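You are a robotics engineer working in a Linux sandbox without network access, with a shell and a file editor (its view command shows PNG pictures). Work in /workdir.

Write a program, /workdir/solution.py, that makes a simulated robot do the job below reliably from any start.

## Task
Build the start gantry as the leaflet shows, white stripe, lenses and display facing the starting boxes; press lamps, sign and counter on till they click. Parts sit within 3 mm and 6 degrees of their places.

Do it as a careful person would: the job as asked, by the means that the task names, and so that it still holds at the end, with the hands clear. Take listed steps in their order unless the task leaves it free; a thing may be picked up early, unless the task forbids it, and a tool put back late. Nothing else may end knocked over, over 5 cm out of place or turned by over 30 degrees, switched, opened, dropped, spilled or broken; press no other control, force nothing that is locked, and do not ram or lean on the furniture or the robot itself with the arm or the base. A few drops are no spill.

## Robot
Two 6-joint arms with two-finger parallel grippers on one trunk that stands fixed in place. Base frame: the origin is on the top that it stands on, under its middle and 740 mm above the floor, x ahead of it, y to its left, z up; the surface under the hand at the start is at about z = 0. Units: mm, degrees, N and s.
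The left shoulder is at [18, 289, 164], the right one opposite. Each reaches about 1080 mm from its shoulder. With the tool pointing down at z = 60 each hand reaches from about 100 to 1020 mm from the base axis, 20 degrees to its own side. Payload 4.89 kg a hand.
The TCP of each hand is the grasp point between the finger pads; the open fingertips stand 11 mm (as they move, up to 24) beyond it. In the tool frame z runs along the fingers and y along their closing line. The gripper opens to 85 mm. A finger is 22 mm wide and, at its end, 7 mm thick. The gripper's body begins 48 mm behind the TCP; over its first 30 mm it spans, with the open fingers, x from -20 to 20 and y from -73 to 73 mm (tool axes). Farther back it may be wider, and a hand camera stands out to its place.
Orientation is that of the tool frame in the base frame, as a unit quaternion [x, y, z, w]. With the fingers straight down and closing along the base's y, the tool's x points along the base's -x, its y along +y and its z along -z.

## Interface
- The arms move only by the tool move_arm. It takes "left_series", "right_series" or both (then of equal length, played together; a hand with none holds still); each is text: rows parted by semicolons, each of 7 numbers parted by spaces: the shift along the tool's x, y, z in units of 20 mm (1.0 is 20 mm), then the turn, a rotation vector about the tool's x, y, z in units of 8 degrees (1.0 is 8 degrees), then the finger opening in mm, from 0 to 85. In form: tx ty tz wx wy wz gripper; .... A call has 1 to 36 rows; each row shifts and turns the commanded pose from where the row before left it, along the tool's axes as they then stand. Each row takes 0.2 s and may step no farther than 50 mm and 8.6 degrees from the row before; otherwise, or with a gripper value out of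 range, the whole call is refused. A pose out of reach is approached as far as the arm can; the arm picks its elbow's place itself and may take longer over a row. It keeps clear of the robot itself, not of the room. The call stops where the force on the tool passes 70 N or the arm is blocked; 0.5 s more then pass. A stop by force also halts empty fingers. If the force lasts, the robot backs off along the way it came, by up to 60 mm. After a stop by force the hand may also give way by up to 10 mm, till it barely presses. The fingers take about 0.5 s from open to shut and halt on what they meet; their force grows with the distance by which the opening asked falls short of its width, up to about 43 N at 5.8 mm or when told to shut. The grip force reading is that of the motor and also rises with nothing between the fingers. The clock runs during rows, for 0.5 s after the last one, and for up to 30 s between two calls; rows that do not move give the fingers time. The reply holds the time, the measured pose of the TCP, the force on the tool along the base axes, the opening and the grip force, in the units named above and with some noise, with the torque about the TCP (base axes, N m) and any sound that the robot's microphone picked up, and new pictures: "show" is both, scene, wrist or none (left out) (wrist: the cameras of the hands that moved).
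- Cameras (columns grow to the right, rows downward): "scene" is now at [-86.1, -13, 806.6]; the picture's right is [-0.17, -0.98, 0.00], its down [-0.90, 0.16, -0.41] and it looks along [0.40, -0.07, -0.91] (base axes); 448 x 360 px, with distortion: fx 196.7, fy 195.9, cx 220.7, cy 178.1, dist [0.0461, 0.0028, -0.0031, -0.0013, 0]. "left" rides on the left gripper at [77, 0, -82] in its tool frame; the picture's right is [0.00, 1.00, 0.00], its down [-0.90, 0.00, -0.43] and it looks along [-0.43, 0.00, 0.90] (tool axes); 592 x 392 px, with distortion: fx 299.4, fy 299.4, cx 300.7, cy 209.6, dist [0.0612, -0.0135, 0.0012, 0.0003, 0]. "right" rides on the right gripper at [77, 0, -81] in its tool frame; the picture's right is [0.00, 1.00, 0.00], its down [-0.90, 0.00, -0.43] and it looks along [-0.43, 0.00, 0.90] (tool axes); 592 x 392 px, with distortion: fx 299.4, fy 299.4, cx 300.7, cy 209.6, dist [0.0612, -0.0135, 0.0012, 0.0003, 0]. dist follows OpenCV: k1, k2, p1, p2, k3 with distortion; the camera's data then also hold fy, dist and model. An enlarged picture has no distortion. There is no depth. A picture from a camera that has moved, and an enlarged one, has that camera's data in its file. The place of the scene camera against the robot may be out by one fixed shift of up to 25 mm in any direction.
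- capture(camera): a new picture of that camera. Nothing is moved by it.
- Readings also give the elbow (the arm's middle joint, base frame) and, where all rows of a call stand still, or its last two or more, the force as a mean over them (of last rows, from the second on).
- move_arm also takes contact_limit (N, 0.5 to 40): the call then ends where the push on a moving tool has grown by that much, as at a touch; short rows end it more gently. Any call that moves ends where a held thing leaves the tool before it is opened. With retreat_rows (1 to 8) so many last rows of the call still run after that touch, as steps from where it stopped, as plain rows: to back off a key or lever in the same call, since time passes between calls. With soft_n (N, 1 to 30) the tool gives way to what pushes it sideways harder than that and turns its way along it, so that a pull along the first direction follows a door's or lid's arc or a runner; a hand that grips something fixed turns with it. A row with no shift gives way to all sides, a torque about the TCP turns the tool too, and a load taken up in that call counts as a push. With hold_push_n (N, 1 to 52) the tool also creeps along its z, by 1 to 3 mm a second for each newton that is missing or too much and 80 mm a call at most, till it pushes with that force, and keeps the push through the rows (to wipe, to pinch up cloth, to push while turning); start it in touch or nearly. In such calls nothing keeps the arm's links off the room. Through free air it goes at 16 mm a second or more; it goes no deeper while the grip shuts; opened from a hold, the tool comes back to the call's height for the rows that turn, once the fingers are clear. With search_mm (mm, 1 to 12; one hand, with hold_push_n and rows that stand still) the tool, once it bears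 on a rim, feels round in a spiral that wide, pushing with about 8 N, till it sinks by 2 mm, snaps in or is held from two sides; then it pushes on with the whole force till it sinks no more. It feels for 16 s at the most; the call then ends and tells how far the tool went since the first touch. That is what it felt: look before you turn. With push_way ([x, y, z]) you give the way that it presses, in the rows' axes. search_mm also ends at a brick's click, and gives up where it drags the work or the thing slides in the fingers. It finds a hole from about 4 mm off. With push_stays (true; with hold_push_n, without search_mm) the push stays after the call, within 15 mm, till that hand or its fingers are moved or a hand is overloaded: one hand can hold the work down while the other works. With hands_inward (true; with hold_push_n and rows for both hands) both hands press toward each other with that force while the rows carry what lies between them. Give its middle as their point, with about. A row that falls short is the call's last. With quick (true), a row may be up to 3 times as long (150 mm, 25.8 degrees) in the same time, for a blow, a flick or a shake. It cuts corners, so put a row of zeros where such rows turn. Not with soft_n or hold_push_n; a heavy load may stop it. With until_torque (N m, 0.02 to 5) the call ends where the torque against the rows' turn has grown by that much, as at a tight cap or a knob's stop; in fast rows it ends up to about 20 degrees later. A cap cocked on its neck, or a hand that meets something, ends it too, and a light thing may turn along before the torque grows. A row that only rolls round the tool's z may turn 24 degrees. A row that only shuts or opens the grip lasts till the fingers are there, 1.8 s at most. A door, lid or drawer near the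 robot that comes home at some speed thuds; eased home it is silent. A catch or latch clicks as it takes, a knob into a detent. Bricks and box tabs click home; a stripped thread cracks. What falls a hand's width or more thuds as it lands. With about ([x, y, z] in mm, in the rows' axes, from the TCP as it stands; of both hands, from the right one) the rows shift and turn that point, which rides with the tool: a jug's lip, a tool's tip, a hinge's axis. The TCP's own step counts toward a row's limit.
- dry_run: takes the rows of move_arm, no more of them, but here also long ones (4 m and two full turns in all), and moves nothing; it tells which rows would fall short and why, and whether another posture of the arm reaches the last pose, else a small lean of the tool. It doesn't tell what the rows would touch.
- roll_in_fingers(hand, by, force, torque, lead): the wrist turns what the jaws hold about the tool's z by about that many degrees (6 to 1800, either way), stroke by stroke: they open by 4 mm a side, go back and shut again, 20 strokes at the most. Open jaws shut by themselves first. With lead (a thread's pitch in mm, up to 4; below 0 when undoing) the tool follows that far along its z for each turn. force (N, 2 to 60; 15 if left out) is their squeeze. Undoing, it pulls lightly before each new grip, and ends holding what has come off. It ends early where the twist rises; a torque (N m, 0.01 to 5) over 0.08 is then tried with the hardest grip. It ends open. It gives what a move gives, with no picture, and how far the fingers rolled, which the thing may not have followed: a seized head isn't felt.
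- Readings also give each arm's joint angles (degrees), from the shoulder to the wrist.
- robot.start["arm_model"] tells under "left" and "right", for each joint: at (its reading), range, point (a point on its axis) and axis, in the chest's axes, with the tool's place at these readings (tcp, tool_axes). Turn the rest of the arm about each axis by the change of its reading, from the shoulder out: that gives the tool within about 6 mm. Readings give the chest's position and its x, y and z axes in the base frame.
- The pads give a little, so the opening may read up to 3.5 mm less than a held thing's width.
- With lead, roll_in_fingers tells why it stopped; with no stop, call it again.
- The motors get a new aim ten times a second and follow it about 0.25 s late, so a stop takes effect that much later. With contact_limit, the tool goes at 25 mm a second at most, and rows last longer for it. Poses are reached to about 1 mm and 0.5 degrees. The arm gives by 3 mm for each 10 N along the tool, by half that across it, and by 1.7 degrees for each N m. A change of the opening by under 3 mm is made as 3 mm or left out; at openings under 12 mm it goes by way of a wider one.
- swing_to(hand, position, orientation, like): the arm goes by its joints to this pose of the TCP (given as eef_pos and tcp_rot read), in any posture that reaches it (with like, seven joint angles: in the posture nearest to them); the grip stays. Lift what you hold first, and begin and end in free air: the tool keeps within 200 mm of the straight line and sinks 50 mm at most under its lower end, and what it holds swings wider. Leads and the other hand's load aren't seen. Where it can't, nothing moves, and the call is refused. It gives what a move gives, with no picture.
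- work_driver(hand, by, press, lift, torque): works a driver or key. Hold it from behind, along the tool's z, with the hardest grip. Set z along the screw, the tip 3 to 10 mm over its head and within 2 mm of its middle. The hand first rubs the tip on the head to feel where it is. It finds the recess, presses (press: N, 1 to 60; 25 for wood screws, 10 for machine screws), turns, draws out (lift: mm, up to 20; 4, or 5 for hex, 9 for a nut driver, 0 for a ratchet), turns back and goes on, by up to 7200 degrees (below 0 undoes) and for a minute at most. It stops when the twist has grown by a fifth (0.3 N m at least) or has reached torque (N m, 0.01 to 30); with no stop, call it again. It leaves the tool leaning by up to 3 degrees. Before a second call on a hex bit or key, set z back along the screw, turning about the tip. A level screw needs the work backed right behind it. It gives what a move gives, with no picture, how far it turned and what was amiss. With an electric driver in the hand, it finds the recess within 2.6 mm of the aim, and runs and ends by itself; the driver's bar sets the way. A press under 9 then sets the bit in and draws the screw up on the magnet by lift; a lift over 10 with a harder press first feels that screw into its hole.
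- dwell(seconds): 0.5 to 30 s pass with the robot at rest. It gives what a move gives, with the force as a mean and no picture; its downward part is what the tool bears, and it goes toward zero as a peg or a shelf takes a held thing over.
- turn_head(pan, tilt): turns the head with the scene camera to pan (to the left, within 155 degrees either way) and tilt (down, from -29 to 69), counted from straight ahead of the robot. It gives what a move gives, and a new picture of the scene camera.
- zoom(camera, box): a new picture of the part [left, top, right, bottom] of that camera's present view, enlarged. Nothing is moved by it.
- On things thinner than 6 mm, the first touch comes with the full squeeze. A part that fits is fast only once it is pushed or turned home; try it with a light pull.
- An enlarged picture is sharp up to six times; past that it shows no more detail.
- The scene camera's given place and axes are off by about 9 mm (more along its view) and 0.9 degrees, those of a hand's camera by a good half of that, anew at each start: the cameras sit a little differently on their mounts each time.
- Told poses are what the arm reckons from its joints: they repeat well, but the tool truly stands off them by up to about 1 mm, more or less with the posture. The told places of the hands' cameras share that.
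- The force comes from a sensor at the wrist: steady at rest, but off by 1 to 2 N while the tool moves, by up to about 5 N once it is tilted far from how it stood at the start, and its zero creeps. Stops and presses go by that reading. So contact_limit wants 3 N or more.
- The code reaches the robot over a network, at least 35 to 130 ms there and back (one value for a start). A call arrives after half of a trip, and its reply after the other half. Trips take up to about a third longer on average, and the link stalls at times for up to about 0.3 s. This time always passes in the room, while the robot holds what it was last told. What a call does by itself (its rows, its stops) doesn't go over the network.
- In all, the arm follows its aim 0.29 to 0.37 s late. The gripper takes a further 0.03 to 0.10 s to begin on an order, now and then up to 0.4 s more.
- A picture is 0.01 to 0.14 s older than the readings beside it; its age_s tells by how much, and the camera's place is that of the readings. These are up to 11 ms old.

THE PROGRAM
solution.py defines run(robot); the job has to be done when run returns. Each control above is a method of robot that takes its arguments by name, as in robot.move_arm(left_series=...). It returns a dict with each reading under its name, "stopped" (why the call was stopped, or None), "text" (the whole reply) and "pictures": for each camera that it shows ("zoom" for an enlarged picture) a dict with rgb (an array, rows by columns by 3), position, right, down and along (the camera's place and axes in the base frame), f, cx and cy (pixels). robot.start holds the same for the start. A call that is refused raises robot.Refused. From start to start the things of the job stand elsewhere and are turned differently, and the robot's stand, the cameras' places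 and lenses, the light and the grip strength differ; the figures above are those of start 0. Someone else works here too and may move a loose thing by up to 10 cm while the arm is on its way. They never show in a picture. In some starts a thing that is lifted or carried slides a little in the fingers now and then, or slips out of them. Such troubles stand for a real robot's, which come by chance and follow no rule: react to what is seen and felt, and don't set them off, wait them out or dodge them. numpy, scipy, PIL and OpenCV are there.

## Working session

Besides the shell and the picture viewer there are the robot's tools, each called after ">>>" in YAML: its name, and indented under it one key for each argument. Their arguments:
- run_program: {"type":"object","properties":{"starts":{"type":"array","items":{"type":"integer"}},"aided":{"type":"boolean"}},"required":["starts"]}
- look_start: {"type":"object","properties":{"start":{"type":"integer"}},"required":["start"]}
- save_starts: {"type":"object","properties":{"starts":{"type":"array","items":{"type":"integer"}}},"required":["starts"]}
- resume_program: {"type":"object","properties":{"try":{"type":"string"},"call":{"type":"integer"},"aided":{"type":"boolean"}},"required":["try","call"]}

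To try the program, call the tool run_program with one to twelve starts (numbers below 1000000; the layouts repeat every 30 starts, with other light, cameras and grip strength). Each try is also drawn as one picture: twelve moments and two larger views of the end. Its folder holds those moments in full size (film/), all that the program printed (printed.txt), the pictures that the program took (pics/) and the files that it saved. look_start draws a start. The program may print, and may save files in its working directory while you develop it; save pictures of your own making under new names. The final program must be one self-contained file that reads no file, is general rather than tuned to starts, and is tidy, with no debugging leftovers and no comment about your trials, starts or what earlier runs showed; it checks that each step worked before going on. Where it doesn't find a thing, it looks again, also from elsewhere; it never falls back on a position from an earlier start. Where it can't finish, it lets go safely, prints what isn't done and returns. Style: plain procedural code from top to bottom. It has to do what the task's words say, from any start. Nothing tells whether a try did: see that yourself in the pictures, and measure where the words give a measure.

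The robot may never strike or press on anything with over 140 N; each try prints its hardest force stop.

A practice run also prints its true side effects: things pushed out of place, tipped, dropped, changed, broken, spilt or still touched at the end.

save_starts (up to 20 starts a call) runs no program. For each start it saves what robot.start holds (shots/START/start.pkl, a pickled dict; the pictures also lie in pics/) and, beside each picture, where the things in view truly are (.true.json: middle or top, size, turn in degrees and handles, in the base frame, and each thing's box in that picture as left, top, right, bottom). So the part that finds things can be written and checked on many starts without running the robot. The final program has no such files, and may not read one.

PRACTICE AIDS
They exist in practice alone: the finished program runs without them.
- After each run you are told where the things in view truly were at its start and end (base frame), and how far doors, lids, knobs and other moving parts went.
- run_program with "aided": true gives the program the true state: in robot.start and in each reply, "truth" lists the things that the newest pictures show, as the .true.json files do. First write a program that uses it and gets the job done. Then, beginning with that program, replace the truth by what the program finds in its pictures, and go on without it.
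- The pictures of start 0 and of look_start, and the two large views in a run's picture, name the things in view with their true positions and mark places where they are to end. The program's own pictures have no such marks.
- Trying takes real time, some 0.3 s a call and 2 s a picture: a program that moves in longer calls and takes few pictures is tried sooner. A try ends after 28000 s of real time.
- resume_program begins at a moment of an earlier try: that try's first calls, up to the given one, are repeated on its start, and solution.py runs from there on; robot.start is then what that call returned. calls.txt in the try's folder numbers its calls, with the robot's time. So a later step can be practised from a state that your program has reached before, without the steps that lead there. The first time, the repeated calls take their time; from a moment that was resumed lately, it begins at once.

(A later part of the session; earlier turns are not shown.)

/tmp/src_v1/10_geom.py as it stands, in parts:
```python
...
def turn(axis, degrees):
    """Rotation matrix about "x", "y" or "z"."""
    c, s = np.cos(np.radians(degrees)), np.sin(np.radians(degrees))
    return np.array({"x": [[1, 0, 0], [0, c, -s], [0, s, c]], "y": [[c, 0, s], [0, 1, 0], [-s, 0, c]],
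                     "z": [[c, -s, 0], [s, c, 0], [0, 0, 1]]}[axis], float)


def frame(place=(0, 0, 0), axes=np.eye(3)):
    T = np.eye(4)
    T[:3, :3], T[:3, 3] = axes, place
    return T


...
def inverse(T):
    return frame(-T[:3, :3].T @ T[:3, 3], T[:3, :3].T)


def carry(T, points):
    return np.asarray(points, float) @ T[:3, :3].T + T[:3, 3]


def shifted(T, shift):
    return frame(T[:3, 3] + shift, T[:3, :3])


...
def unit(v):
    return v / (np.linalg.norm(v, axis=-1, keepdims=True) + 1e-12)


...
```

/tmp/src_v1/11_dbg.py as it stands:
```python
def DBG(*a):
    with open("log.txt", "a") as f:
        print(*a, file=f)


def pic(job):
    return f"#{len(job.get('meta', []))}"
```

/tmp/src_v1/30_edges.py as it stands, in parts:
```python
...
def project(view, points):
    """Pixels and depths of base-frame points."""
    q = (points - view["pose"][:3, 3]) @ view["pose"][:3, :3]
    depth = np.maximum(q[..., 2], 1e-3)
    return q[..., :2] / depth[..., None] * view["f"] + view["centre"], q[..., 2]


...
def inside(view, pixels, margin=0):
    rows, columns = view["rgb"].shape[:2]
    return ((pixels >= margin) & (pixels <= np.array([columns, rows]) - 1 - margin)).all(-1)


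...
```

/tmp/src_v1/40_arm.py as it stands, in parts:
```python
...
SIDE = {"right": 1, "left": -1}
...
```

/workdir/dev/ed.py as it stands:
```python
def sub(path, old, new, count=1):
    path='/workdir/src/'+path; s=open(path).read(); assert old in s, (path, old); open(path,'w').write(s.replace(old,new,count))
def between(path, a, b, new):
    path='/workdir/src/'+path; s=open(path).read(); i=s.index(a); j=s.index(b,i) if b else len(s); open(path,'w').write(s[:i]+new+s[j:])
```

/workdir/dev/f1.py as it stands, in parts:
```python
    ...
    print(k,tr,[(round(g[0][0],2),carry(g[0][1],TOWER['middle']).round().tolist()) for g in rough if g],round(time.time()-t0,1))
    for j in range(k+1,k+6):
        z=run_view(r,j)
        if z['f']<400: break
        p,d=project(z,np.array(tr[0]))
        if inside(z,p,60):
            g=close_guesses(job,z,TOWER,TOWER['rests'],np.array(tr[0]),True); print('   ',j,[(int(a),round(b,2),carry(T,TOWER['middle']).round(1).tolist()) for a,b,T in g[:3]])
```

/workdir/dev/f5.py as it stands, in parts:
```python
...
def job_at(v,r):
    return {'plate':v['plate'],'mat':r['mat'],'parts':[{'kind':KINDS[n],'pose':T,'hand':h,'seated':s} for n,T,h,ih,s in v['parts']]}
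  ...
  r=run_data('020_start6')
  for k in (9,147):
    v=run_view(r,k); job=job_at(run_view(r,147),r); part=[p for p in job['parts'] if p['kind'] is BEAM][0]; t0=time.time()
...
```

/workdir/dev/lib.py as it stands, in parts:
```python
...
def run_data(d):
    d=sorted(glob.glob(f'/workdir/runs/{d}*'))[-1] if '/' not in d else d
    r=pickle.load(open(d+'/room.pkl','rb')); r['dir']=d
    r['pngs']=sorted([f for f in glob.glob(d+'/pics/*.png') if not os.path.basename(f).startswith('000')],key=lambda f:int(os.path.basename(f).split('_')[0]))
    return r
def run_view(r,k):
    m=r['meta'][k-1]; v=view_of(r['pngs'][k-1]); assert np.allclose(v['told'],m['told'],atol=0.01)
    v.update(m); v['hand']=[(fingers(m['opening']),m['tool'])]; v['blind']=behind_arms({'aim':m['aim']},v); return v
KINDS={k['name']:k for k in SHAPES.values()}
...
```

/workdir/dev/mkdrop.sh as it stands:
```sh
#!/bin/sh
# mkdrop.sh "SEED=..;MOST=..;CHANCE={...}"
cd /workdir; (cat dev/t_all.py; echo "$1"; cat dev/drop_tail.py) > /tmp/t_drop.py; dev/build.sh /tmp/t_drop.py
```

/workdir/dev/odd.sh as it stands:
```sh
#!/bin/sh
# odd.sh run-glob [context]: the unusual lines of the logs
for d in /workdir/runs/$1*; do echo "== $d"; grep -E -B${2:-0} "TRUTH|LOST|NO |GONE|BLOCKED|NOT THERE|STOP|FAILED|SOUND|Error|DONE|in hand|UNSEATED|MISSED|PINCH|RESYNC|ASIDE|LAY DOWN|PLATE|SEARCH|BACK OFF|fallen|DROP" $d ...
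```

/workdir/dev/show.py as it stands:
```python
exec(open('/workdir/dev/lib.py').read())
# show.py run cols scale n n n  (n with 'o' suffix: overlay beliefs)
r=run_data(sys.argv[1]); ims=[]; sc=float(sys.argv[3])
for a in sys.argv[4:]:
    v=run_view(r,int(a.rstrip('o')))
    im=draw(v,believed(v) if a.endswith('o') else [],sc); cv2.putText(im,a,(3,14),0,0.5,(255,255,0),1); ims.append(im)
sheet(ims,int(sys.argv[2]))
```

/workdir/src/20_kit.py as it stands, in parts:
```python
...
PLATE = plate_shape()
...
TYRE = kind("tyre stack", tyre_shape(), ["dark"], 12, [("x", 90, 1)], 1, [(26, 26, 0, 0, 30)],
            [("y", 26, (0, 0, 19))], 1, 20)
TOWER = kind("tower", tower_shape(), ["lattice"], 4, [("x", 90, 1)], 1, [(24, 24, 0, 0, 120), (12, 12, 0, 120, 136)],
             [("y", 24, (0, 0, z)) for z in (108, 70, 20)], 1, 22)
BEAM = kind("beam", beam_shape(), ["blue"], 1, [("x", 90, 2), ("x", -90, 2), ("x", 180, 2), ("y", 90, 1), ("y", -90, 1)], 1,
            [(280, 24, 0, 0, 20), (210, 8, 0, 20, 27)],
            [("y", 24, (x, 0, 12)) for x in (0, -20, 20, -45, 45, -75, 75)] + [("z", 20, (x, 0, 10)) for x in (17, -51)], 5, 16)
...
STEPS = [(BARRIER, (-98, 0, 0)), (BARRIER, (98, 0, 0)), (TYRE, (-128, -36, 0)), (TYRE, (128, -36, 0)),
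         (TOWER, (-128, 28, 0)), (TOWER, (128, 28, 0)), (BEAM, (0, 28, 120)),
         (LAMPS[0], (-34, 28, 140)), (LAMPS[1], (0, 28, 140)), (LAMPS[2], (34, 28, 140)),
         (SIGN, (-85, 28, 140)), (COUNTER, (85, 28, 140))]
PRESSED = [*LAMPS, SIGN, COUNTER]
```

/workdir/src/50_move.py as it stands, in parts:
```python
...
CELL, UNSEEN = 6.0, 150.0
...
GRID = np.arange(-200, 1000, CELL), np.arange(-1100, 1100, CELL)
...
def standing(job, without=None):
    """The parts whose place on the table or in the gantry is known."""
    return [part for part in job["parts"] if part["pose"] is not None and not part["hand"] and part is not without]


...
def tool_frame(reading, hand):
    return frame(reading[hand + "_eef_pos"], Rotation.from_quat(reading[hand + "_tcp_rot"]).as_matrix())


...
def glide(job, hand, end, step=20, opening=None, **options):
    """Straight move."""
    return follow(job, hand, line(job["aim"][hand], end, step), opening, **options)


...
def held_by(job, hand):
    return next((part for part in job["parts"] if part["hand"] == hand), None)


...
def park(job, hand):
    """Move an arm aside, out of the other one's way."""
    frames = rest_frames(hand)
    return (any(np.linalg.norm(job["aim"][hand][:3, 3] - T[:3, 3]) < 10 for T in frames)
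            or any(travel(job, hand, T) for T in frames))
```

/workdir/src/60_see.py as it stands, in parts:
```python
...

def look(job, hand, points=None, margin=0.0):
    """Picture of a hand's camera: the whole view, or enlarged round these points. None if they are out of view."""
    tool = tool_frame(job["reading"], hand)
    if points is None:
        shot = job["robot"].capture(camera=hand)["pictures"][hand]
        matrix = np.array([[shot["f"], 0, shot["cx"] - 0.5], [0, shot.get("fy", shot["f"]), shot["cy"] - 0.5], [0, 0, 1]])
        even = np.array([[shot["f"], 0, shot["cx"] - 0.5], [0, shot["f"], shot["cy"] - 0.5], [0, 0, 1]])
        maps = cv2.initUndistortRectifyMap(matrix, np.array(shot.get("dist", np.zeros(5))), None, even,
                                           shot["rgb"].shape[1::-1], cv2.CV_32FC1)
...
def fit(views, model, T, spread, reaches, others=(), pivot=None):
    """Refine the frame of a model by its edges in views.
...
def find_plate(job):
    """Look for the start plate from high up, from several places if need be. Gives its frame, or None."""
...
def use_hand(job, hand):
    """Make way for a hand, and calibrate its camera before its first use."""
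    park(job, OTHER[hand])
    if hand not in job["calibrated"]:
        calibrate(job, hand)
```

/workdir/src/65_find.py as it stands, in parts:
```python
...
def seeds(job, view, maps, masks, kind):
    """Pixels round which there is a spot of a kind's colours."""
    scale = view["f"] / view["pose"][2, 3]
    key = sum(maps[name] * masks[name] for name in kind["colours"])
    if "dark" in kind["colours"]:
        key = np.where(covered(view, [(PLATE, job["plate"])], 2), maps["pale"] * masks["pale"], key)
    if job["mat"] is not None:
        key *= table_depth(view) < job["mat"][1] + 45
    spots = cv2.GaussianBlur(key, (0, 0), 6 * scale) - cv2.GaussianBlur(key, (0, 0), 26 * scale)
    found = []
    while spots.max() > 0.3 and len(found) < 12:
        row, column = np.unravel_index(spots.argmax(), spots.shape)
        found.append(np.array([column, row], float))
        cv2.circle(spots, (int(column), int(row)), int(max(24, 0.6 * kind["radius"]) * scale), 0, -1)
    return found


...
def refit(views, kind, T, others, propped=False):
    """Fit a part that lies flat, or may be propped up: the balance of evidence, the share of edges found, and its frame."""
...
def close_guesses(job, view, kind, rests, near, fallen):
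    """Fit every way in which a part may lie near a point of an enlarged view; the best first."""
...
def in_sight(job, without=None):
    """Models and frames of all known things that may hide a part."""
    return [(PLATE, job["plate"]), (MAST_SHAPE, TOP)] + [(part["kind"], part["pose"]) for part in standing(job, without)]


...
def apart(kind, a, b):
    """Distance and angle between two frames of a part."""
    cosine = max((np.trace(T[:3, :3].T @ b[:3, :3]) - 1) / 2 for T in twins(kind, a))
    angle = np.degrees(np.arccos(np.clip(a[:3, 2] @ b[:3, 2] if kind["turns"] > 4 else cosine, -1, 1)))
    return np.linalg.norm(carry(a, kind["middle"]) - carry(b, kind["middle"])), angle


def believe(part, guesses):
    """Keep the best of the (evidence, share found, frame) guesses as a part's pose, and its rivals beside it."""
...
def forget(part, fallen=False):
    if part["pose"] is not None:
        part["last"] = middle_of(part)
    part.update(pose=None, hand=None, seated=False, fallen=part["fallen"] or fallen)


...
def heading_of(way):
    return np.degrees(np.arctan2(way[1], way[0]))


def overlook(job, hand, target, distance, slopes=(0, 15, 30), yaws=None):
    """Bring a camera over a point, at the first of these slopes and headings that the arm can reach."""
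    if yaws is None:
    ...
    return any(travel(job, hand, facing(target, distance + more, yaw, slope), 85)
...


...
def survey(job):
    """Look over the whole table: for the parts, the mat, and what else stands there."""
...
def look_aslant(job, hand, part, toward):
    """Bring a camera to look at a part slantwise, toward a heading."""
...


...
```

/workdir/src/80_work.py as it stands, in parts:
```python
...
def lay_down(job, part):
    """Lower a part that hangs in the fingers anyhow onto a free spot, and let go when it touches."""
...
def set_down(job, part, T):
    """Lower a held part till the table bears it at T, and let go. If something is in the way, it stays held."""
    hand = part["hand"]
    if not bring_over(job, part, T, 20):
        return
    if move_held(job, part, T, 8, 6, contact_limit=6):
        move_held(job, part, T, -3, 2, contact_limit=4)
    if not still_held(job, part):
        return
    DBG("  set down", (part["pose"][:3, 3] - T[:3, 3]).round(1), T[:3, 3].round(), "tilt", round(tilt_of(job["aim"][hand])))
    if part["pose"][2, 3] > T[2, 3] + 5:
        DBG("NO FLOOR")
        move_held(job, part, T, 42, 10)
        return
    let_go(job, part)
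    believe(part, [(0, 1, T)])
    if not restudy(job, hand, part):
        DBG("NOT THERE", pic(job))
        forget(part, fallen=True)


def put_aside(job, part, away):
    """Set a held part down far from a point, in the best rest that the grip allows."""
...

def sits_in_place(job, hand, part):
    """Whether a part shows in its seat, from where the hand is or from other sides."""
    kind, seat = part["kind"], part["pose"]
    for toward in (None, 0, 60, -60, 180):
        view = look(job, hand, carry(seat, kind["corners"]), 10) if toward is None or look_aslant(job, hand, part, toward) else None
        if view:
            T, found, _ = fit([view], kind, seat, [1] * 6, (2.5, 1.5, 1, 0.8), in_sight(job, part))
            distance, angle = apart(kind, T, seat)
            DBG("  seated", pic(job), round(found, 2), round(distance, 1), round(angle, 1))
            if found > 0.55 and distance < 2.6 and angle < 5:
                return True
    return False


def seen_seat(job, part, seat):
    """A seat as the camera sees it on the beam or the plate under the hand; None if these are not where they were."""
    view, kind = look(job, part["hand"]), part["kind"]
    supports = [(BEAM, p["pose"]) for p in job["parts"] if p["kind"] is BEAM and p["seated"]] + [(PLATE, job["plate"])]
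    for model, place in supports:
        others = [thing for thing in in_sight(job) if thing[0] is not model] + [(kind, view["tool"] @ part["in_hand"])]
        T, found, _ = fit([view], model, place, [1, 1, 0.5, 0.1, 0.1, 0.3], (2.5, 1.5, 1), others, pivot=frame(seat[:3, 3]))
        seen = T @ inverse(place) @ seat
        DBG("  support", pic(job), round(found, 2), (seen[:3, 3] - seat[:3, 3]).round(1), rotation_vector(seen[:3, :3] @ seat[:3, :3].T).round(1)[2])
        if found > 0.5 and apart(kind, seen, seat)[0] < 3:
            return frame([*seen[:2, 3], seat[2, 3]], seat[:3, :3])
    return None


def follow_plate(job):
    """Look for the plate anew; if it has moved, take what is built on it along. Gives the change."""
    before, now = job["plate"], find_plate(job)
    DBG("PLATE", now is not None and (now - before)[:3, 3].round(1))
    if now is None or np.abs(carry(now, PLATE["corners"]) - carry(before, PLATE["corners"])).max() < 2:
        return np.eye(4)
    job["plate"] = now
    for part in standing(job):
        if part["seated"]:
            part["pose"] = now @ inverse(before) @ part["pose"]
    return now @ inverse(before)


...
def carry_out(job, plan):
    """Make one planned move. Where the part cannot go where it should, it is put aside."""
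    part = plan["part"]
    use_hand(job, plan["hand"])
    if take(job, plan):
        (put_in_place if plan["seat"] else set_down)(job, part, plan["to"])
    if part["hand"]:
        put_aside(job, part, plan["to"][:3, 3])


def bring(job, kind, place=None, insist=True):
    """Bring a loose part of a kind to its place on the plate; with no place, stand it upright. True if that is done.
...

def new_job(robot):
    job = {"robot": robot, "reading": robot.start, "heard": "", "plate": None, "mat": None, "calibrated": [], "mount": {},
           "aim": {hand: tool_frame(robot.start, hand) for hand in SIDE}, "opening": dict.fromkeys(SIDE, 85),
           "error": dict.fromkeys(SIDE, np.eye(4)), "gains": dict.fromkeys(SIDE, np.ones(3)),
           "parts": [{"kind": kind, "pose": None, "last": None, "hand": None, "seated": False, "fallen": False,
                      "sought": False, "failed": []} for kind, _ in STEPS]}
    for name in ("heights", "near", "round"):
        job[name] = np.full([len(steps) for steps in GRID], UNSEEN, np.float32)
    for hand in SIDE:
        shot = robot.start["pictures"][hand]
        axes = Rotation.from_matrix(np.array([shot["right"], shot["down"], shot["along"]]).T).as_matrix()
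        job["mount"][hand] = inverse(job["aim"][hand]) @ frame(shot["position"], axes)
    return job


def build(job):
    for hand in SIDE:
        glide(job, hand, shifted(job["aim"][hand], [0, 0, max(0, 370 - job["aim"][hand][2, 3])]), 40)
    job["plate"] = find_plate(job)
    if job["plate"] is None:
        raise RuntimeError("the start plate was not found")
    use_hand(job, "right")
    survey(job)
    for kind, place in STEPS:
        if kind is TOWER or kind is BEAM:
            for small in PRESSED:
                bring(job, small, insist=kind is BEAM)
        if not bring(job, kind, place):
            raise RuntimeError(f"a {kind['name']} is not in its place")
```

View /tmp/a.png

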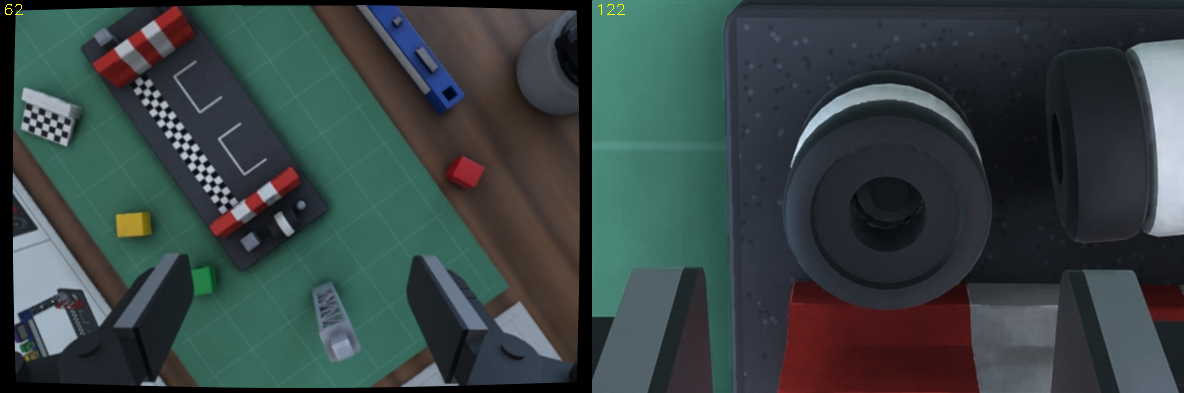

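```bash
cd /workdir && python3 - <<'E'
exec(open('dev/ed.py').read())
sub('65_find.py','2), maps["pale"] * masks["pale"], key)','2), 2.5 * maps["pale"] * masks["pale"], key)')
s=open('dev/f5.py').read()
s=s.replace("for k in (9,147):","for k in ():")
s+='''    for j in range(k+1,k+6):
        z=run_view(r,j)
        if z['f']<400: break
        p,d=project(z,np.array(tr[0]))
        if inside(z,p,60):
            g=close_guesses(job,z,TYRE,TYRE['rests'],np.array(tr[0]),True); print('   ',j,[(int(a),round(b,2),carry(T,TYRE['middle']).round(1).tolist()) for a,b,T in g[:3]])
  for k in (62,63,67,70):
    v=run_view(r,k); job=job_at(v,r); g=close_guesses(job,v,TYRE,TYRE['rests'],np.array([360,-44,15.]),True); print('   ',k,[(int(a),round(b,2),carry(T,TYRE['middle']).round(1).tolist()) for a,b,T in g[:3]])
'''
open('dev/f5.py','w').write(s)
E
python3 dev/f5.py
```

```text
62 [[354.0, -41.0, 27.0]] [(0.62, [373.0, -40.0, 17.0])]
63 [[354.0, -41.0, 27.0]] [(0.55, [372.0, -48.0, 17.0])]
64 [[354.0, -41.0, 27.0]] [(0.6, [100.0, -468.0, 17.0])]
66 [[354.0, -41.0, 27.0]] []
67 [[354.0, -41.0, 27.0]] [(0.59, [363.0, -48.0, 15.0])]
68 [[354.0, -41.0, 27.0]] [(0.61, [353.0, -50.0, 15.0]), (0.31, [416.0, -175.0, 17.0]), (0.3, [309.0, -220.0, 15.0])]
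70 [[354.0, -41.0, 27.0]] [(0.54, [348.0, -48.0, 15.0])]
71 [[354.0, -41.0, 27.0]] [(0.6, [349.0, -36.0, 15.0])]
76 [[354.0, -41.0, 27.0]] []
81 [[354.0, -41.0, 27.0]] [(0.32, [417.0, -134.0, 17.0]), (0.3, [312.0, -117.0, 15.0])]
82 [[354.0, -41.0, 27.0]] [(0.62, [361.0, -36.0, 15.0])]
83 [[354.0, -41.0, 27.0]] [(0.49, [361.0, -31.0, 15.0])]
    62 [(20, 0.67, [355.4, -39.0, 27.2]), (16, 0.64, [355.3, -39.1, 26.9]), (10, 0.58, [355.3, -39.0, 27.7])]
    63 [(2, 0.52, [354.0, -51.4, 26.6]), (-1, 0.49, [353.7, -51.3, 26.9]), (-4, 0.45, [354.0, -51.4, 26.6])]
    67 [(37, 0.63, [353.1, -43.3, 26.8]), (32, 0.59, [353.0, -43.5, 27.0]), (19, 0.56, [353.1, -43.5, 26.9])]
    70 [(-22, 0.4, [356.1, -36.5, 26.1]), (-25, 0.43, [355.2, -36.2, 26.9]), (-27, 0.35, [356.3, -48.1, 27.2])]
```

```bash
cd /workdir && python3 - <<'E'
exec(open('dev/ed.py').read())
sub('80_work.py','''    believe(part, [(0, 1, T)])
''','''    believe(part, [(40, 1, T), (0, 1, T @ frame(axes=turn("z", 180)))] if T[2, 2] > 0.99 else [(0, 1, T)])
''')
sub('80_work.py','''        put_aside(job, part, plan["to"][:3, 3])
''','''        put_aside(job, part, plan["to"][:3, 3])
        part["fallen"] = True
''')
sub('80_work.py','''"""Make one planned move. Where the part cannot go where it should, it is put aside."""''','''"""Make one planned move. Where the part cannot go where it should, it is put aside to be studied anew."""''')
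between('80_work.py','def new_job(robot):',None,'''# ---------------------------------------------------------------- the job

def new_job(robot):
    job = {"robot": robot, "reading": robot.start, "heard": "", "plate": None, "mat": None, "calibrated": [], "mount": {},
           "aim": {hand: tool_frame(robot.start, hand) for hand in SIDE}, "opening": dict.fromkeys(SIDE, 85),
           "error": dict.fromkeys(SIDE, np.eye(4)), "gains": dict.fromkeys(SIDE, np.ones(3)),
           "parts": [{"kind": kind, "pose": None, "last": None, "hand": None, "seated": False, "fallen": False,
                      "sought": False, "failed": []} for kind, _ in STEPS]}
    for name in ("heights", "near", "round"):
        job[name] = np.full([len(steps) for steps in GRID], UNSEEN, np.float32)
    for hand in SIDE:
        shot = robot.start["pictures"][hand]
        job["mount"][hand] = inverse(job["aim"][hand]) @ camera_frame(shot)
    return job


def get_bearings(job):
    """Find the plate, calibrate the camera on it, and look over the table."""
    for hand in SIDE:
        glide(job, hand, shifted(job["aim"][hand], [0, 0, max(0, 370 - job["aim"][hand][2, 3])]), 40)
    job["plate"] = find_plate(job)
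    if job["plate"] is None:
        raise RuntimeError("the start plate was not found")
    use_hand(job, "right")
    survey(job)


def steps_left(job):
    seats = [part["pose"][:3, 3] for part in job["parts"] if part["seated"]]
    return [(kind, place) for kind, place in STEPS if all(np.linalg.norm(carry(job["plate"], place) - seat) > 5 for seat in seats)]


def check_gantry(job):
    """Look at the gantry from its front, and forget the place of each part that does not show there."""
    use_hand(job, "right")
    front = heading_of(job["plate"][:3, 1]) + np.array([0, 20, -20])
    for part in standing(job):
        overlook(job, "right", carry(job["plate"], [0, 0, 80]), 320, (35, 25, 15, 0), front)
        if part["seated"] and not sits_in_place(job, "right", part):
            DBG("UNSEATED at the end", part["kind"]["name"])
            forget(part, fallen=True)


def build(job):
    """Take the leaflet's open steps in their order; the small parts are stood up before the gantry is in the way."""
    if job["mat"] is None:
        get_bearings(job)
    for kind, place in steps_left(job):
        if kind is TOWER or kind is BEAM:
            for small in PRESSED:
                bring(job, small, insist=kind is BEAM)
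        if not bring(job, kind, place):
            raise RuntimeError(f"a {kind['name']} could not be put in its place")
    check_gantry(job)


def stand_clear(job):
    """Lay down what a hand still holds, and move both arms aside."""
    for hand in SIDE:
        if held_by(job, hand):
            lay_down(job, held_by(job, hand))
        park(job, hand)


def work(job):
    for _ in range(3):
        try:
            build(job)
        except Exception as trouble:
            DBG("FAILED", __import__("traceback").format_exc()[-500:])
            print("Trouble:", trouble)
        stand_clear(job)
        if not steps_left(job):
            print("The start gantry is built.")
            return
    print("Not in place:", ", ".join(kind["name"] for kind, _ in steps_left(job)))
''')
sub('60_see.py','def look(job,','''def camera_frame(shot):
    return frame(shot["position"], Rotation.from_matrix(np.array([shot["right"], shot["down"], shot["along"]]).T).as_matrix())


def look(job,''')
sub('60_see.py','''    axes = Rotation.from_matrix(np.array([shot["right"], shot["down"], shot["along"]]).T).as_matrix()
    told = frame(shot["position"], axes)
''','''    told = camera_frame(shot)
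''')
sub('80_work.py','''        shot = robot.start["pictures"][hand]
        job["mount"][hand] = inverse(job["aim"][hand]) @ camera_frame(shot)
''','''        job["mount"][hand] = inverse(job["aim"][hand]) @ camera_frame(robot.start["pictures"][hand])
''')
sub('80_work.py','''    for part in standing(job):
        overlook(job, "right", carry(job["plate"], [0, 0, 80]), 320, (35, 25, 15, 0), front)
        if part["seated"] and not sits_in_place(job, "right", part):
''','''    overlook(job, "right", carry(job["plate"], [0, 0, 80]), 320, (35, 25, 15, 0), front)
    for part in [part for part in standing(job) if part["seated"] and not shows_in_place(job, "right", part)]:
        if not sits_in_place(job, "right", part):
''')
between('80_work.py','def sits_in_place(','def seen_seat(','''def shows_in_place(job, hand, part):
    """Whether a part shows in its seat from where the hand is."""
    kind, seat = part["kind"], part["pose"]
    view = look(job, hand, carry(seat, kind["corners"]), 10)
    if view is None:
        return False
    T, found, _ = fit([view], kind, seat, [1] * 6, (2.5, 1.5, 1, 0.8), in_sight(job, part))
    distance, angle = apart(kind, T, seat)
    DBG("  seated", pic(job), kind["name"], round(found, 2), round(distance, 1), round(angle, 1))
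    return found > 0.55 and distance < 2.6 and angle < 5


def sits_in_place(job, hand, part):
    """Whether a part shows in its seat, from where the hand is or from other sides."""
    return shows_in_place(job, hand, part) or any(look_aslant(job, hand, part, toward) and shows_in_place(job, hand, part)
                                                  for toward in (0, 60, -60, 180, 120, -120))


''')
for f in ('dev/t_all.py','dev/drop_tail.py'):
    s=open(f).read().replace("        build(job)\n        DBG(\"DONE\",job[\"robot\"].t)","        work(job)\n        DBG(\"DONE\",job[\"robot\"].t,len(steps_left(job)))"); open(f,'w').write(s)
s=open('dev/odd.sh').read().replace('|DROP"','|DROP|RIVAL"').replace('grep -v "^--"','grep -v -E "^--|dropped \\[\\]|^SOUND"'); open('dev/odd.sh','w').write(s)
E
dev/mkdrop.sh 'SEED=2;MOST=3;CHANCE={None:0.06,"beam":0.5,"tower":0.3,"lap counter":0.15}'
```

```text
(no output)
```

>>> run_program:
  starts: [36,11,12,13]
  aided: true

```text
start 36: the program ran to its end; ended at 998 s after 535 calls; force stops 0; side effects: none; picture: runs/021_start36/film.png
truly, at the start (base frame, mm): striped barrier middle [370.0, -82.0, 17.0], turned -166.0 degrees; tyre stack middle [243.0, -19.0, 17.0], turned -6.0 degrees; lattice tower middle [319.0, 80.0, 70.0], turned -82.0 degrees; striped barrier middle [367.0, -331.0, 17.0], turned 4.0 degrees; lattice tower middle [366.0, -449.0, 70.0], turned -115.0 degrees; blue gantry beam middle [157.0, -276.0, 16.0], turned 98.0 degrees; red start lamp middle [421.0, -217.0, 13.0], turned 159.0 degrees; yellow start lamp middle [405.0, 79.0, 13.0], turned 28.0 degrees; green start lamp middle [318.0, 7.0, 13.0], turned 87.0 degrees; chequered sign middle [455.0, -482.0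, 7.0], turned 109.0 degrees; purple lap counter middle [57.0, -150.0, 9.0], turned 157.0 degrees; gantry leaflet middle [564.0, -225.0, 133.0], turned -90.0 degrees; start plate middle [265.0, -225.0, 19.0], turned -90.0 degrees; teal body shell middle [259.0, 240.0, 24.0], turned -93.0 degrees
truly, at the end (base frame, mm): striped barrier middle [265.0, -127.0, 29.0], turned 90.0 degrees; tyre stack middle [229.0, -97.0, 29.0], turned 47.0 degrees; lattice tower middle [293.0, -97.0, 82.0], turned -90.0 degrees; striped barrier middle [266.0, -323.0, 29.0], turned 91.0 degrees; tyre stack middle [230.0, -353.0, 29.0], turned 90.0 degrees; lattice tower middle [294.0, -353.0, 82.0], turned -90.0 degrees; blue gantry beam middle [254.0, -160.0, 26.0], turned 0.0 degrees; red start lamp middle [400.0, -82.0, 16.0], turned -179.0 degrees; yellow start lamp middle [220.0, 70.0, 16.0], turned -150.0 degrees; green start lamp middle [401.0, 38.0, 16.0], turned 0.0 degrees; chequered sign middle [311.0, 9.0, 25.0], turned 62.0 degrees; purple lap counter middle [160.0, 10.0, 18.0], turned -89.0 degrees
Trouble: a beam could not be put in its place
Trouble: a beam could not be put in its place
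Trouble: a beam could not be put in its place
Not in place: beam, red lamp, yellow lamp, green lamp, sign, lap counter

start 11: the program ran to its end; ended at 1008 s after 547 calls; force stops 0; side effects: none; picture: runs/021_start11/film.png
truly, at the start (base frame, mm): striped barrier middle [497.0, 173.0, 17.0], turned 80.0 degrees; tyre stack middle [333.0, 94.0, 17.0], turned 168.0 degrees; lattice tower middle [478.0, 89.0, 70.0], turned -108.0 degrees; striped barrier middle [158.0, -270.0, 16.0], turned 145.0 degrees; tyre stack middle [380.0, -390.0, 17.0], turned -5.0 degrees; lattice tower middle [446.0, -407.0, 70.0], turned -87.0 degrees; blue gantry beam middle [234.0, -173.0, 16.0], turned -89.0 degrees; red start lamp middle [316.0, 22.0, 13.0], turned 172.0 degrees; yellow start lamp middle [476.0, 14.0, 13.0], turned -161.0 degrees; green start lamp middle [262.0, 97.0, 13.0], turned 53.0 degrees; purple lap counter middle [399.0, -463.0, 11.0], turned -177.0 degrees; gantry leaflet middle [664.0, -175.0, 133.0], turned -90.0 degrees; teal body shell middle [359.0, 290.0, 24.0], turned -93.0 degrees; start plate middle [365.0, -175.0, 19.0], turned -90.0 degrees; red top deck middle [445.0, 400.0, 14.0], turned -90.0 degrees
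truly, at the end (base frame, mm): striped barrier middle [365.0, -77.0, 29.0], turned -90.0 degrees; tyre stack middle [329.0, -47.0, 29.0], turned -154.0 degrees; lattice tower middle [393.0, -47.0, 82.0], turned -180.0 degrees; striped barrier middle [365.0, -273.0, 29.0], turned 90.0 degrees; tyre stack middle [329.0, -303.0, 29.0], turned -118.0 degrees; lattice tower middle [393.0, -303.0, 82.0], turned -90.0 degrees; blue gantry beam middle [394.0, -176.0, 148.0], turned -90.0 degrees; red start lamp middle [391.0, -142.0, 168.0], turned -91.0 degrees; yellow start lamp middle [392.0, -176.0, 168.0], turned -90.0 degrees; green start lamp middle [392.0, -210.0, 168.0], turned -90.0 degrees; chequered sign middle [393.0, -91.0, 177.0], turned -90.0 degrees; purple lap counter middle [394.0, -261.0, 170.0], turned 90.0 degrees
The start gantry is built.

start 12: the program ran to its end; ended at 824 s after 471 calls; force stops 0; side effects: none; picture: runs/021_start12/film.png
truly, at the start (base frame, mm): striped barrier middle [162.0, -143.0, 16.0], turned 47.0 degrees; tyre stack middle [43.0, -93.0, 15.0], turned 32.0 degrees; lattice tower middle [358.0, 28.0, 70.0], turned -84.0 degrees; striped barrier middle [485.0, -319.0, 17.0], turned 159.0 degrees; tyre stack middle [490.0, -441.0, 17.0], turned 128.0 degrees; lattice tower middle [372.0, -468.0, 70.0], turned -81.0 degrees; blue gantry beam middle [245.0, -270.0, 16.0], turned -91.0 degrees; red start lamp middle [111.0, -32.0, 11.0], turned -31.0 degrees; yellow start lamp middle [306.0, 100.0, 13.0], turned -87.0 degrees; green start lamp middle [414.0, 36.0, 13.0], turned -115.0 degrees; chequered sign middle [398.0, -391.0, 8.0], turned -172.0 degrees; purple lap counter middle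 [97.0, -232.0, 9.0], turned -4.0 degrees; gantry leaflet middle [656.0, -150.0, 133.0], turned -91.0 degrees; start plate middle [365.0, -175.0, 19.0], turned -90.0 degrees
truly, at the end (base frame, mm): striped barrier middle [365.0, -77.0, 29.0], turned 90.0 degrees; tyre stack middle [329.0, -47.0, 29.0], turned 53.0 degrees; lattice tower middle [460.0, -7.0, 14.0], turned -88.0 degrees; striped barrier middle [365.0, -273.0, 29.0], turned 90.0 degrees; tyre stack middle [329.0, -303.0, 29.0], turned 53.0 degrees; blue gantry beam middle [245.0, -270.0, 16.0], turned -91.0 degrees; red start lamp middle [250.0, 40.0, 16.0], turned 120.0 degrees; yellow start lamp middle [310.0, 100.0, 16.0], turned -60.0 degrees; green start lamp middle [460.0, 69.0, 16.0], turned -180.0 degrees; chequered sign middle [461.0, -411.0, 25.0], turned 0.0 degrees; purple lap counter middle [161.0, -110.0, 9.0], turned -90.0 degrees
Trouble: a tower could not be put in its place
Trouble: a tower could not be put in its place
Trouble: a tower could not be put in its place
Not in place: tower, tower, beam, red lamp, yellow lamp, green lamp, sign, lap counter

start 13: the program ran to its end; ended at 1087 s after 436 calls; force stops 0; side effects: none; picture: runs/021_start13/film.png
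truly, at the start (base frame, mm): striped barrier middle [482.0, 126.0, 17.0], turned 90.0 degrees; tyre stack middle [249.0, 103.0, 17.0], turned 76.0 degrees; lattice tower middle [478.0, 24.0, 70.0], turned -107.0 degrees; striped barrier middle [404.0, -405.0, 17.0], turned 5.0 degrees; lattice tower middle [475.0, -318.0, 70.0], turned -54.0 degrees; blue gantry beam middle [109.0, -179.0, 14.0], turned -86.0 degrees; red start lamp middle [359.0, 31.0, 13.0], turned 139.0 degrees; yellow start lamp middle [414.0, 36.0, 13.0], turned 122.0 degrees; green start lamp middle [226.0, -178.0, 13.0], turned -156.0 degrees; chequered sign middle [472.0, -495.0, 8.0], turned 9.0 degrees; purple lap counter middle [477.0, -419.0, 11.0], turned -40.0 degrees; gantry leaflet middle [664.0, -175.0, 133.0], turned -90.0 degrees; start plate middle [365.0, -175.0, 19.0], turned -90.0 degrees
truly, at the end (base frame, mm): striped barrier middle [365.0, -77.0, 29.0], turned 90.0 degrees; tyre stack middle [329.0, -46.0, 29.0], turned 99.0 degrees; lattice tower middle [393.0, -47.0, 82.0], turned 180.0 degrees; striped barrier middle [365.0, -273.0, 29.0], turned 90.0 degrees; tyre stack middle [329.0, -303.0, 29.0], turned -52.0 degrees; lattice tower middle [393.0, -303.0, 82.0], turned -90.0 degrees; blue gantry beam middle [495.0, -74.0, 14.0], turned 115.0 degrees; red start lamp middle [310.0, 71.0, 16.0], turned 150.0 degrees; yellow start lamp middle [220.0, 11.0, 16.0], turned -90.0 degrees; green start lamp middle [219.0, -139.0, 16.0], turned 29.0 degrees; chequered sign middle [370.0, -470.0, 25.0], turned -180.0 degrees; purple lap counter middle [490.0, -440.0, 18.0], turned 150.0 degrees
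Trouble: a beam could not be put in its place
Trouble: a beam could not be put in its place
Trouble: a beam could not be put in its place
Not in place: beam, red lamp, yellow lamp, green lamp, sign, lap counter
```

```bash
cd /workdir && dev/odd.sh 021 0 14 | grep -v -E "Traceback|raise|RuntimeError|^FAILED" | cut -c1-150; grep -n "counter" runs/021_start11/log.txt | cut -c1-150; tail -14 runs/021_start11/log.txt | tr -d '\n' | sed 's/seated//g'
```

```text
== /workdir/runs/021_start11
DROP barrier #35 92 [512. 170. 136.] 0.0
LOST barrier [496. 173. 111.] head pan, tilt: [-14.3, 55.8]
  TRUTH #36 98s striped barrier [500.0, 176.0, 16.0] 93.0 7 off 563
  fallen #41 3 [(797, 0.77, 0)] [499.7 175.3  14.7] [0.15 0.   0.99]
RIVAL barrier #49 [(187, 0.84), (239, 0.87)] [0.8 1.1]
NO PLAN sign [ 188. -383.    7.]
NO PLAN lap counter [ 398. -464.   11.]
  in hand sign #115 0.94 [2.2 0.6] 54.4
NO WAY over
ASIDE sign
RESYNC 2.6 [0.3, 0.3, -1.1]
RESYNC 2.8 [-0.1, 0.4, 0.0]
DROP red lamp #156 698 [369.  68. 190.] 0.0
LOST red lamp [368.  69. 175.] heard: thud
== /workdir/runs/021_start12
  TRUTH #73 235s red start lamp [249.0, 108.0, 13.0] 179.0 90 off 99
GONE red lamp #73
RESYNC 3.6 [-0.7, 0.8, 0.0]
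NO WAY to take lap counter
NO WAY to take lap counter
NO WAY to take lap counter
NO WAY to take lap counter
NO WAY to take lap counter
NO WAY to take lap counter
NO WAY to take lap counter
NO WAY to take lap counter
NO WAY to take lap counter
NO WAY to take lap counter
NO WAY to take lap counter
== /workdir/runs/021_start13
RESYNC 3.1 [0.6, 1.5, 0.3]
DROP beam #126 503 [ 357. -157.  188.] 0.0
LOST beam [ 357. -163.  171.] heard: thud
  TRUTH #127 510s blue gantry beam [363.0, -161.0, 58.0] -91.0 0 off 99
  fallen #132 3 [(118, 0.61, 3)] [ 379.9 -141.5   31.4] [ 0.01  0.04 -1.  ]
  TRUTH #133 568s blue gantry beam [371.0, -171.0, 58.0] -90.0 2 off 41
GONE beam #133
  fallen #139 3 [(572, 0.6, 3)] [ 369.9 -164.7   48.8] [-0.   -0.12 -0.99]
GONE beam #140
  fallen #146 3 [(202, 0.65, 3)] [ 386.8 -141.9   30.8] [-0.    0.04 -1.  ]
GONE beam #147
  fallen #153 3 [(-11, 0.52, 3), (-151, 0.45, 1)] [ 386.6 -144.2   30.5] [ 0.    0.05 -1.  ]
  TRUTH #154 768s blue gantry beam [369.0, -178.0, 57.0] -90.0 0 off 46
GONE beam #154
== /workdir/runs/021_start36
  TRUTH #10 37s blue gantry beam [157.0, -276.0, 16.0] 98.0 0 off 67
RIVAL barrier #39 [(52, 0.55), (434, 0.94)] [2.6 0.1]
PLATE [-0.2 -0.2  0.1]
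ASIDE tyre stack
  fallen #75 3 [(847, 0.86, 0)] [190.6   9.1  16.1] [0. 0. 1.]
ASIDE tyre stack
  fallen #95 3 [(811, 0.83, 0)] [190.8   9.8  16.6] [ 0. -0.  1.]
DROP red lamp #113 399 [ 358. -120.   71.] 0.0
LOST red lamp [ 359. -119.   53.] head pan, tilt: [-13.4, 66.3]
  TRUTH #114 405s red start lamp [354.0, -149.0, 16.0] 148.0 0 off 99
  in hand yellow lamp #122 0.94 [2.7 0.1] 23.9
  in hand yellow lamp #128 0.94 [0.2 4.6] 23.9
RESYNC 3.4 [0.0, 0.4, 0.2]
NO PLAN sign [ 456. -481.    7.]
9:spot lap counter [ 399. -463.   18.] 0.75 [(189, 0.91), (99, 0.78), (-107, 0.23)]
51:NO PLAN lap counter [ 398. -464.   11.]
65:take lap counter r #127 [ 398. -463.   11.] 0.97 0.9 0.3 tilt 0 
68:take lap counter r #133 [489. 100.  11.] 0.86 1.4 0.5 tilt 45 
116:take lap counter r #200 [490. 100.  18.] 0.95 0.1 1.2 tilt 1 seat
121:  seated #204 lap counter 0.95 0.8 0.7
133:  seated #216 lap counter 0.59 1.0 1.3
   #204 lap counter 0.95 0.8 0.7   #205 barrier 0.88 0.3 0.3   #206 barrier 0.91 0.6 0.4   #207 tyre stack 0.88 0.5 0.0   #208 tyre stack 0.89 0.8 0.0   #209 tower 0.65 0.2 0.7   #210 tower 0.85 0.4 0.3   #211 beam 0.93 0.4 0.3   #212 red lamp 0.97 0.7 0.6   #213 yellow lamp 0.98 0.8 0.3   #214 green lamp 0.98 0.8 0.5   #215 sign 0.98 0.7 0.3   #216 lap counter 0.59 1.0 1.3DONE 1007.7 0
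```

```bash
cd /workdir && python3 dev/show.py 021_start11 4 0.55 124 125 126 127 128 129 130 131 132 133 134 135 136 198 199 216; python3 - <<'E'
exec(open('/workdir/dev/lib.py').read())
r=run_data('021_start11')
for k in list(range(122,138))+[198,199,200,201]:
    v=r['meta'][k-1]
    print(k,round(v['f']),[(t['centre'],t['yaw'],t['tilt']) for t in v['truth'] if 'counter' in t['name']],[(round(heading_of(T[:3,0])),T[2,:3].round(1)) for n,T,h,ih,s in v['parts'] if n=='lap counter' and T is not None])
E
```

```text
122 615 [([399.0, -463.0, 11.0], -177.0, 90)] [(-177, array([ 0.,  1., -0.]))]
123 615 [([399.0, -463.0, 11.0], -177.0, 90)] [(-177, array([ 0.,  1., -0.]))]
124 937 [([399.0, -463.0, 11.0], -177.0, 90)] [(-177, array([ 0.,  1., -0.]))]
125 299 [([399.0, -463.0, 11.0], -177.0, 90)] [(-177, array([ 0.,  1., -0.]))]
126 1154 [([399.0, -463.0, 11.0], -177.0, 90)] [(-177, array([ 0.,  1., -0.]))]
127 1079 [([399.0, -463.0, 11.0], -177.0, 90)] [(-177, array([ 0.,  1., -0.]))]
128 694 [([398.0, -463.0, 50.0], -177.0, 90)] [(-177, array([ 0.,  1., -0.]))]
129 697 [([491.0, 99.0, 31.0], -120.0, 90)] [(-120, array([-0.,  1.,  0.]))]
130 1071 [([490.0, 100.0, 11.0], -120.0, 90)] [(-120, array([0., 1., 0.]))]
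131 299 [([490.0, 100.0, 11.0], -120.0, 90)] [(-120, array([ 0.,  1., -0.]))]
132 1162 [([490.0, 100.0, 11.0], -120.0, 90)] [(-120, array([ 0.,  1., -0.]))]
133 1163 [([490.0, 100.0, 11.0], -120.0, 90)] [(-120, array([ 0.,  1., -0.]))]
134 771 [([490.0, 99.0, 50.0], -120.0, 90)] [(-120, array([ 0.,  1., -0.]))]
135 774 [([490.0, 100.0, 36.0], 0.0, 0)] [(0, array([ 0., -0.,  1.]))]
136 1179 [([490.0, 101.0, 18.0], 0.0, 0)] [(0, array([0., 0., 1.]))]
137 299 [([490.0, 101.0, 18.0], 0.0, 0)] [(180, array([-0., -0.,  1.]))]
198 299 [([490.0, 101.0, 18.0], 0.0, 0)] [(180, array([-0., -0.,  1.]))]
199 1270 [([490.0, 101.0, 18.0], 0.0, 0)] [(180, array([-0., -0.,  1.]))]
200 752 [([490.0, 101.0, 18.0], 0.0, 0)] [(180, array([-0., -0.,  1.]))]
201 506 [([490.0, 100.0, 57.0], 0.0, 0)] [(180, array([0., 0., 1.]))]
```

View /tmp/a.png

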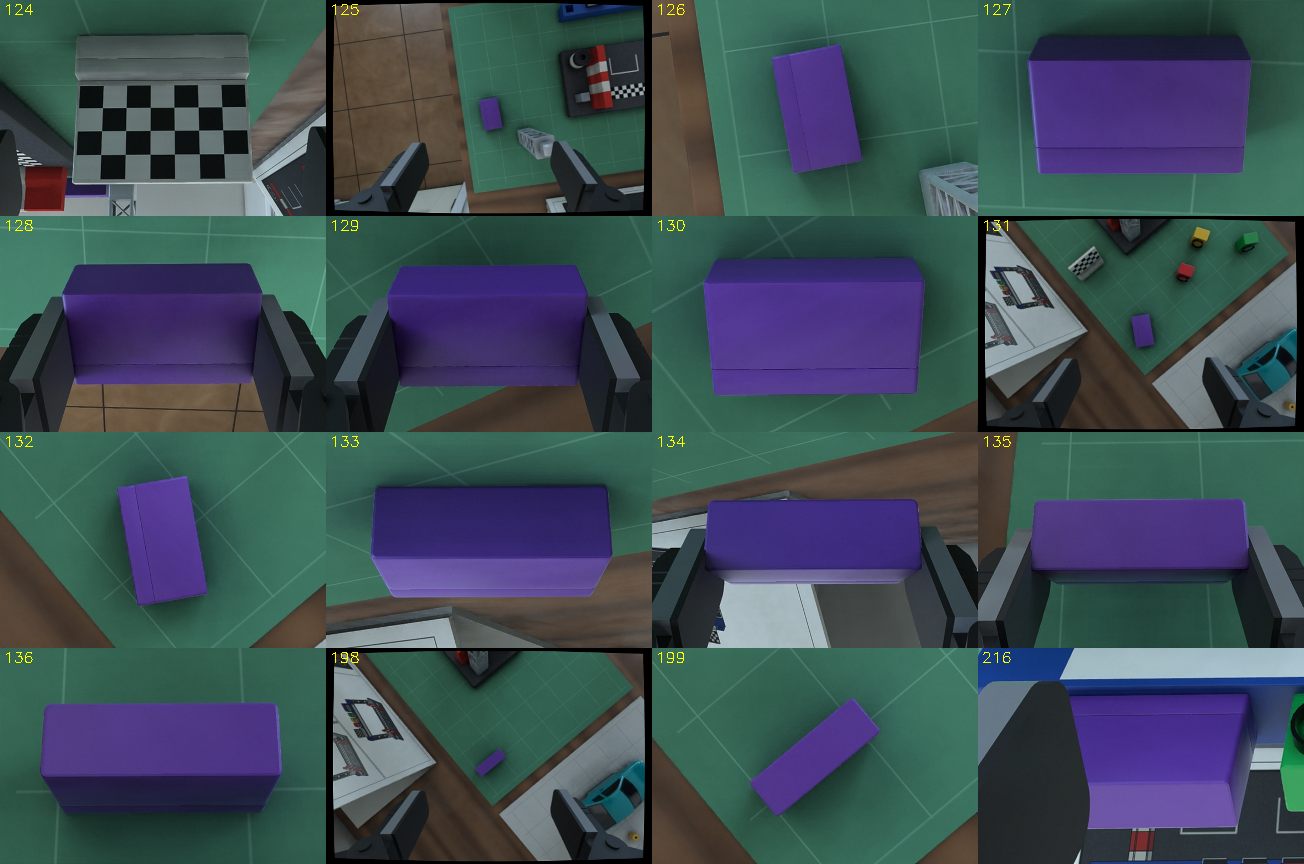

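```bash
cd /workdir && cat > dev/flipset.py <<'E'
exec(open('/workdir/dev/lib.py').read())
TN={'beam':'blue gantry beam','red lamp':'red start lamp','yellow lamp':'yellow start lamp','green lamp':'green start lamp','lap counter':'purple lap counter'}
def cases(names):
    out=[]
    for d in sorted(glob.glob('/workdir/runs/01[4-9]*')+glob.glob('/workdir/runs/02*')):
        if not os.path.exists(d+'/room.pkl'): continue
        r=run_data(d)
        for k,m in enumerate(r['meta'],1):
            if m['f']<400 or any(p[2] for p in m['parts']): continue
            for t in m['truth']:
                n=[a for a,b in TN.items() if b==t['name'] and a in names]
                if not n or t['tilt'] not in (0,90): continue
                kd=KINDS[n[0]]; R=turn('z',t['yaw'])@turn('x',t['tilt']); T=frame(np.array(t['centre'])-R@kd['middle'],R)
                B=[p[1] for p in m['parts'] if p[0]==n[0] and p[1] is not None]
                if not B or np.linalg.norm(carry(B[0],kd['middle'])-t['centre'])>3 or abs(B[0][:3,0]@R[:,0])<.99 or abs(B[0][:3,2]@R[:,2])<.99: continue
                if np.abs(project(m,np.array(t['centre']))[0]-[296,196]).max()<50: out.append((r,k,n[0],T))
    return out
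def flips(kd,T):
    c=frame(kd['middle']); return [T@c@frame(axes=turn(a,180))@inverse(c) for a in 'zxy']
def others_of(v,n): return [(PLATE,v['plate'])]+[(KINDS[a],T) for a,T,h,ih,s in v['parts'] if T is not None and a!=n]
E
cat > dev/f6.py <<'E'
exec(open('/workdir/dev/flipset.py').read())
from multiprocessing import Pool
C=cases(sys.argv[1].split(','))
def one(i):
    r,k,n,T=C[i]; v=run_view(r,k); kd=KINDS[n]; o=others_of(v,n)
    e=[refit([v],kd,X,o)[0] for X in [T]+flips(kd,T)]
    eye=unit(carry(inverse(T),v['pose'][:3,3])-kd['middle'])
    return [int(e[0]-x) for x in e[1:]],r['dir'][-11:].strip('/s'),k,n,eye.round(2),int(e[0])
with Pool(2) as p: R=p.map(one,range(len(C)))
M=np.array([x[0] for x in R]); print(len(R),'lost>20',(M<-20).sum(0),'lost>50',(M<-50).sum(0),'won>70',(M>70).sum(0))
for x in sorted(R,key=lambda x:min(x[0]))[:int(sys.argv[2])]: print(*x)
E
python3 dev/f6.py "lap counter" 9; python3 dev/f6.py "red lamp,yellow lamp,green lamp" 9;  python3 dev/f6.py "beam" 3; python3 dev/show.py 019_start3 2 0.6 $(python3 - <<'E'
exec(open('/workdir/dev/flipset.py').read())
print(*[k for r,k,n,T in cases(['lap counter']) if '019_start3' in r['dir']][-4:])
E
)
```

```text
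190 lost>20 [3 0 6] lost>50 [2 0 3] won>70 [153 190  84]
[-375, 337, 373] 021_start11 136 lap counter [-0.01  0.33  0.95] 300
[-370, 245, 374] 020_start7 126 lap counter [0.02 0.29 0.96] 285
[839, 923, -70] 019_start5 117 lap counter [0.   0.97 0.24] 320
[571, 895, -67] 019_start1 91 lap counter [0.02 0.76 0.65] 320
[658, 305, -51] 019_start5 120 lap counter [-0.01  0.97  0.26] 243
[787, 612, -44] 021_start36 152 lap counter [-0.04  0.96  0.29] 74
[672, 905, -42] 018_start9 101 lap counter [0.01 0.87 0.49] 263
[-23, 184, 177] 016_start2 179 lap counter [-0.47  0.02  0.88] 138
[489, 417, -23] 021_start13 106 lap counter [0.   0.96 0.27] 175
510 lost>20 [17 13 17] lost>50 [11 12  5] won>70 [464 490 300]
[-171, -546, -53] 020_start8 75 red lamp [ 0.04  0.95 -0.31] -4
[-239, -535, -47] 021_start11 163 red lamp [-0.02  0.94 -0.34] -2
[-196, -500, -1] 020_start8 69 red lamp [ 0.47  0.88 -0.04] -23
[-195, -469, -50] 020_start8 72 red lamp [ 0.48  0.88 -0.04] 60
[-169, -444, -171] 021_start11 160 red lamp [ 0.31  0.77 -0.55] -63
[-166, -439, -203] 020_start8 67 red lamp [-0.39  0.76 -0.52] -75
[-39, -340, -20] 021_start11 162 red lamp [0.31 0.78 0.54] 119
[-147, -329, -22] 021_start11 161 red lamp [-0.63  0.77 -0.01] 23
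[-168, -312, -13] 020_start8 74 red lamp [0.02 1.   0.01] 110
16 lost>20 [0 0 1] lost>50 [0 0 0] won>70 [15 16 15]
[62, 295, -22] 014_start14 189 beam [-0.51 -0.64  0.57] 157
[78, 289, 289] 018_start9 132 beam [-0.01  0.02  1.  ] 335
[85, 258, 258] 016_start9 128 beam [-0.01  0.01  1.  ] 336
```

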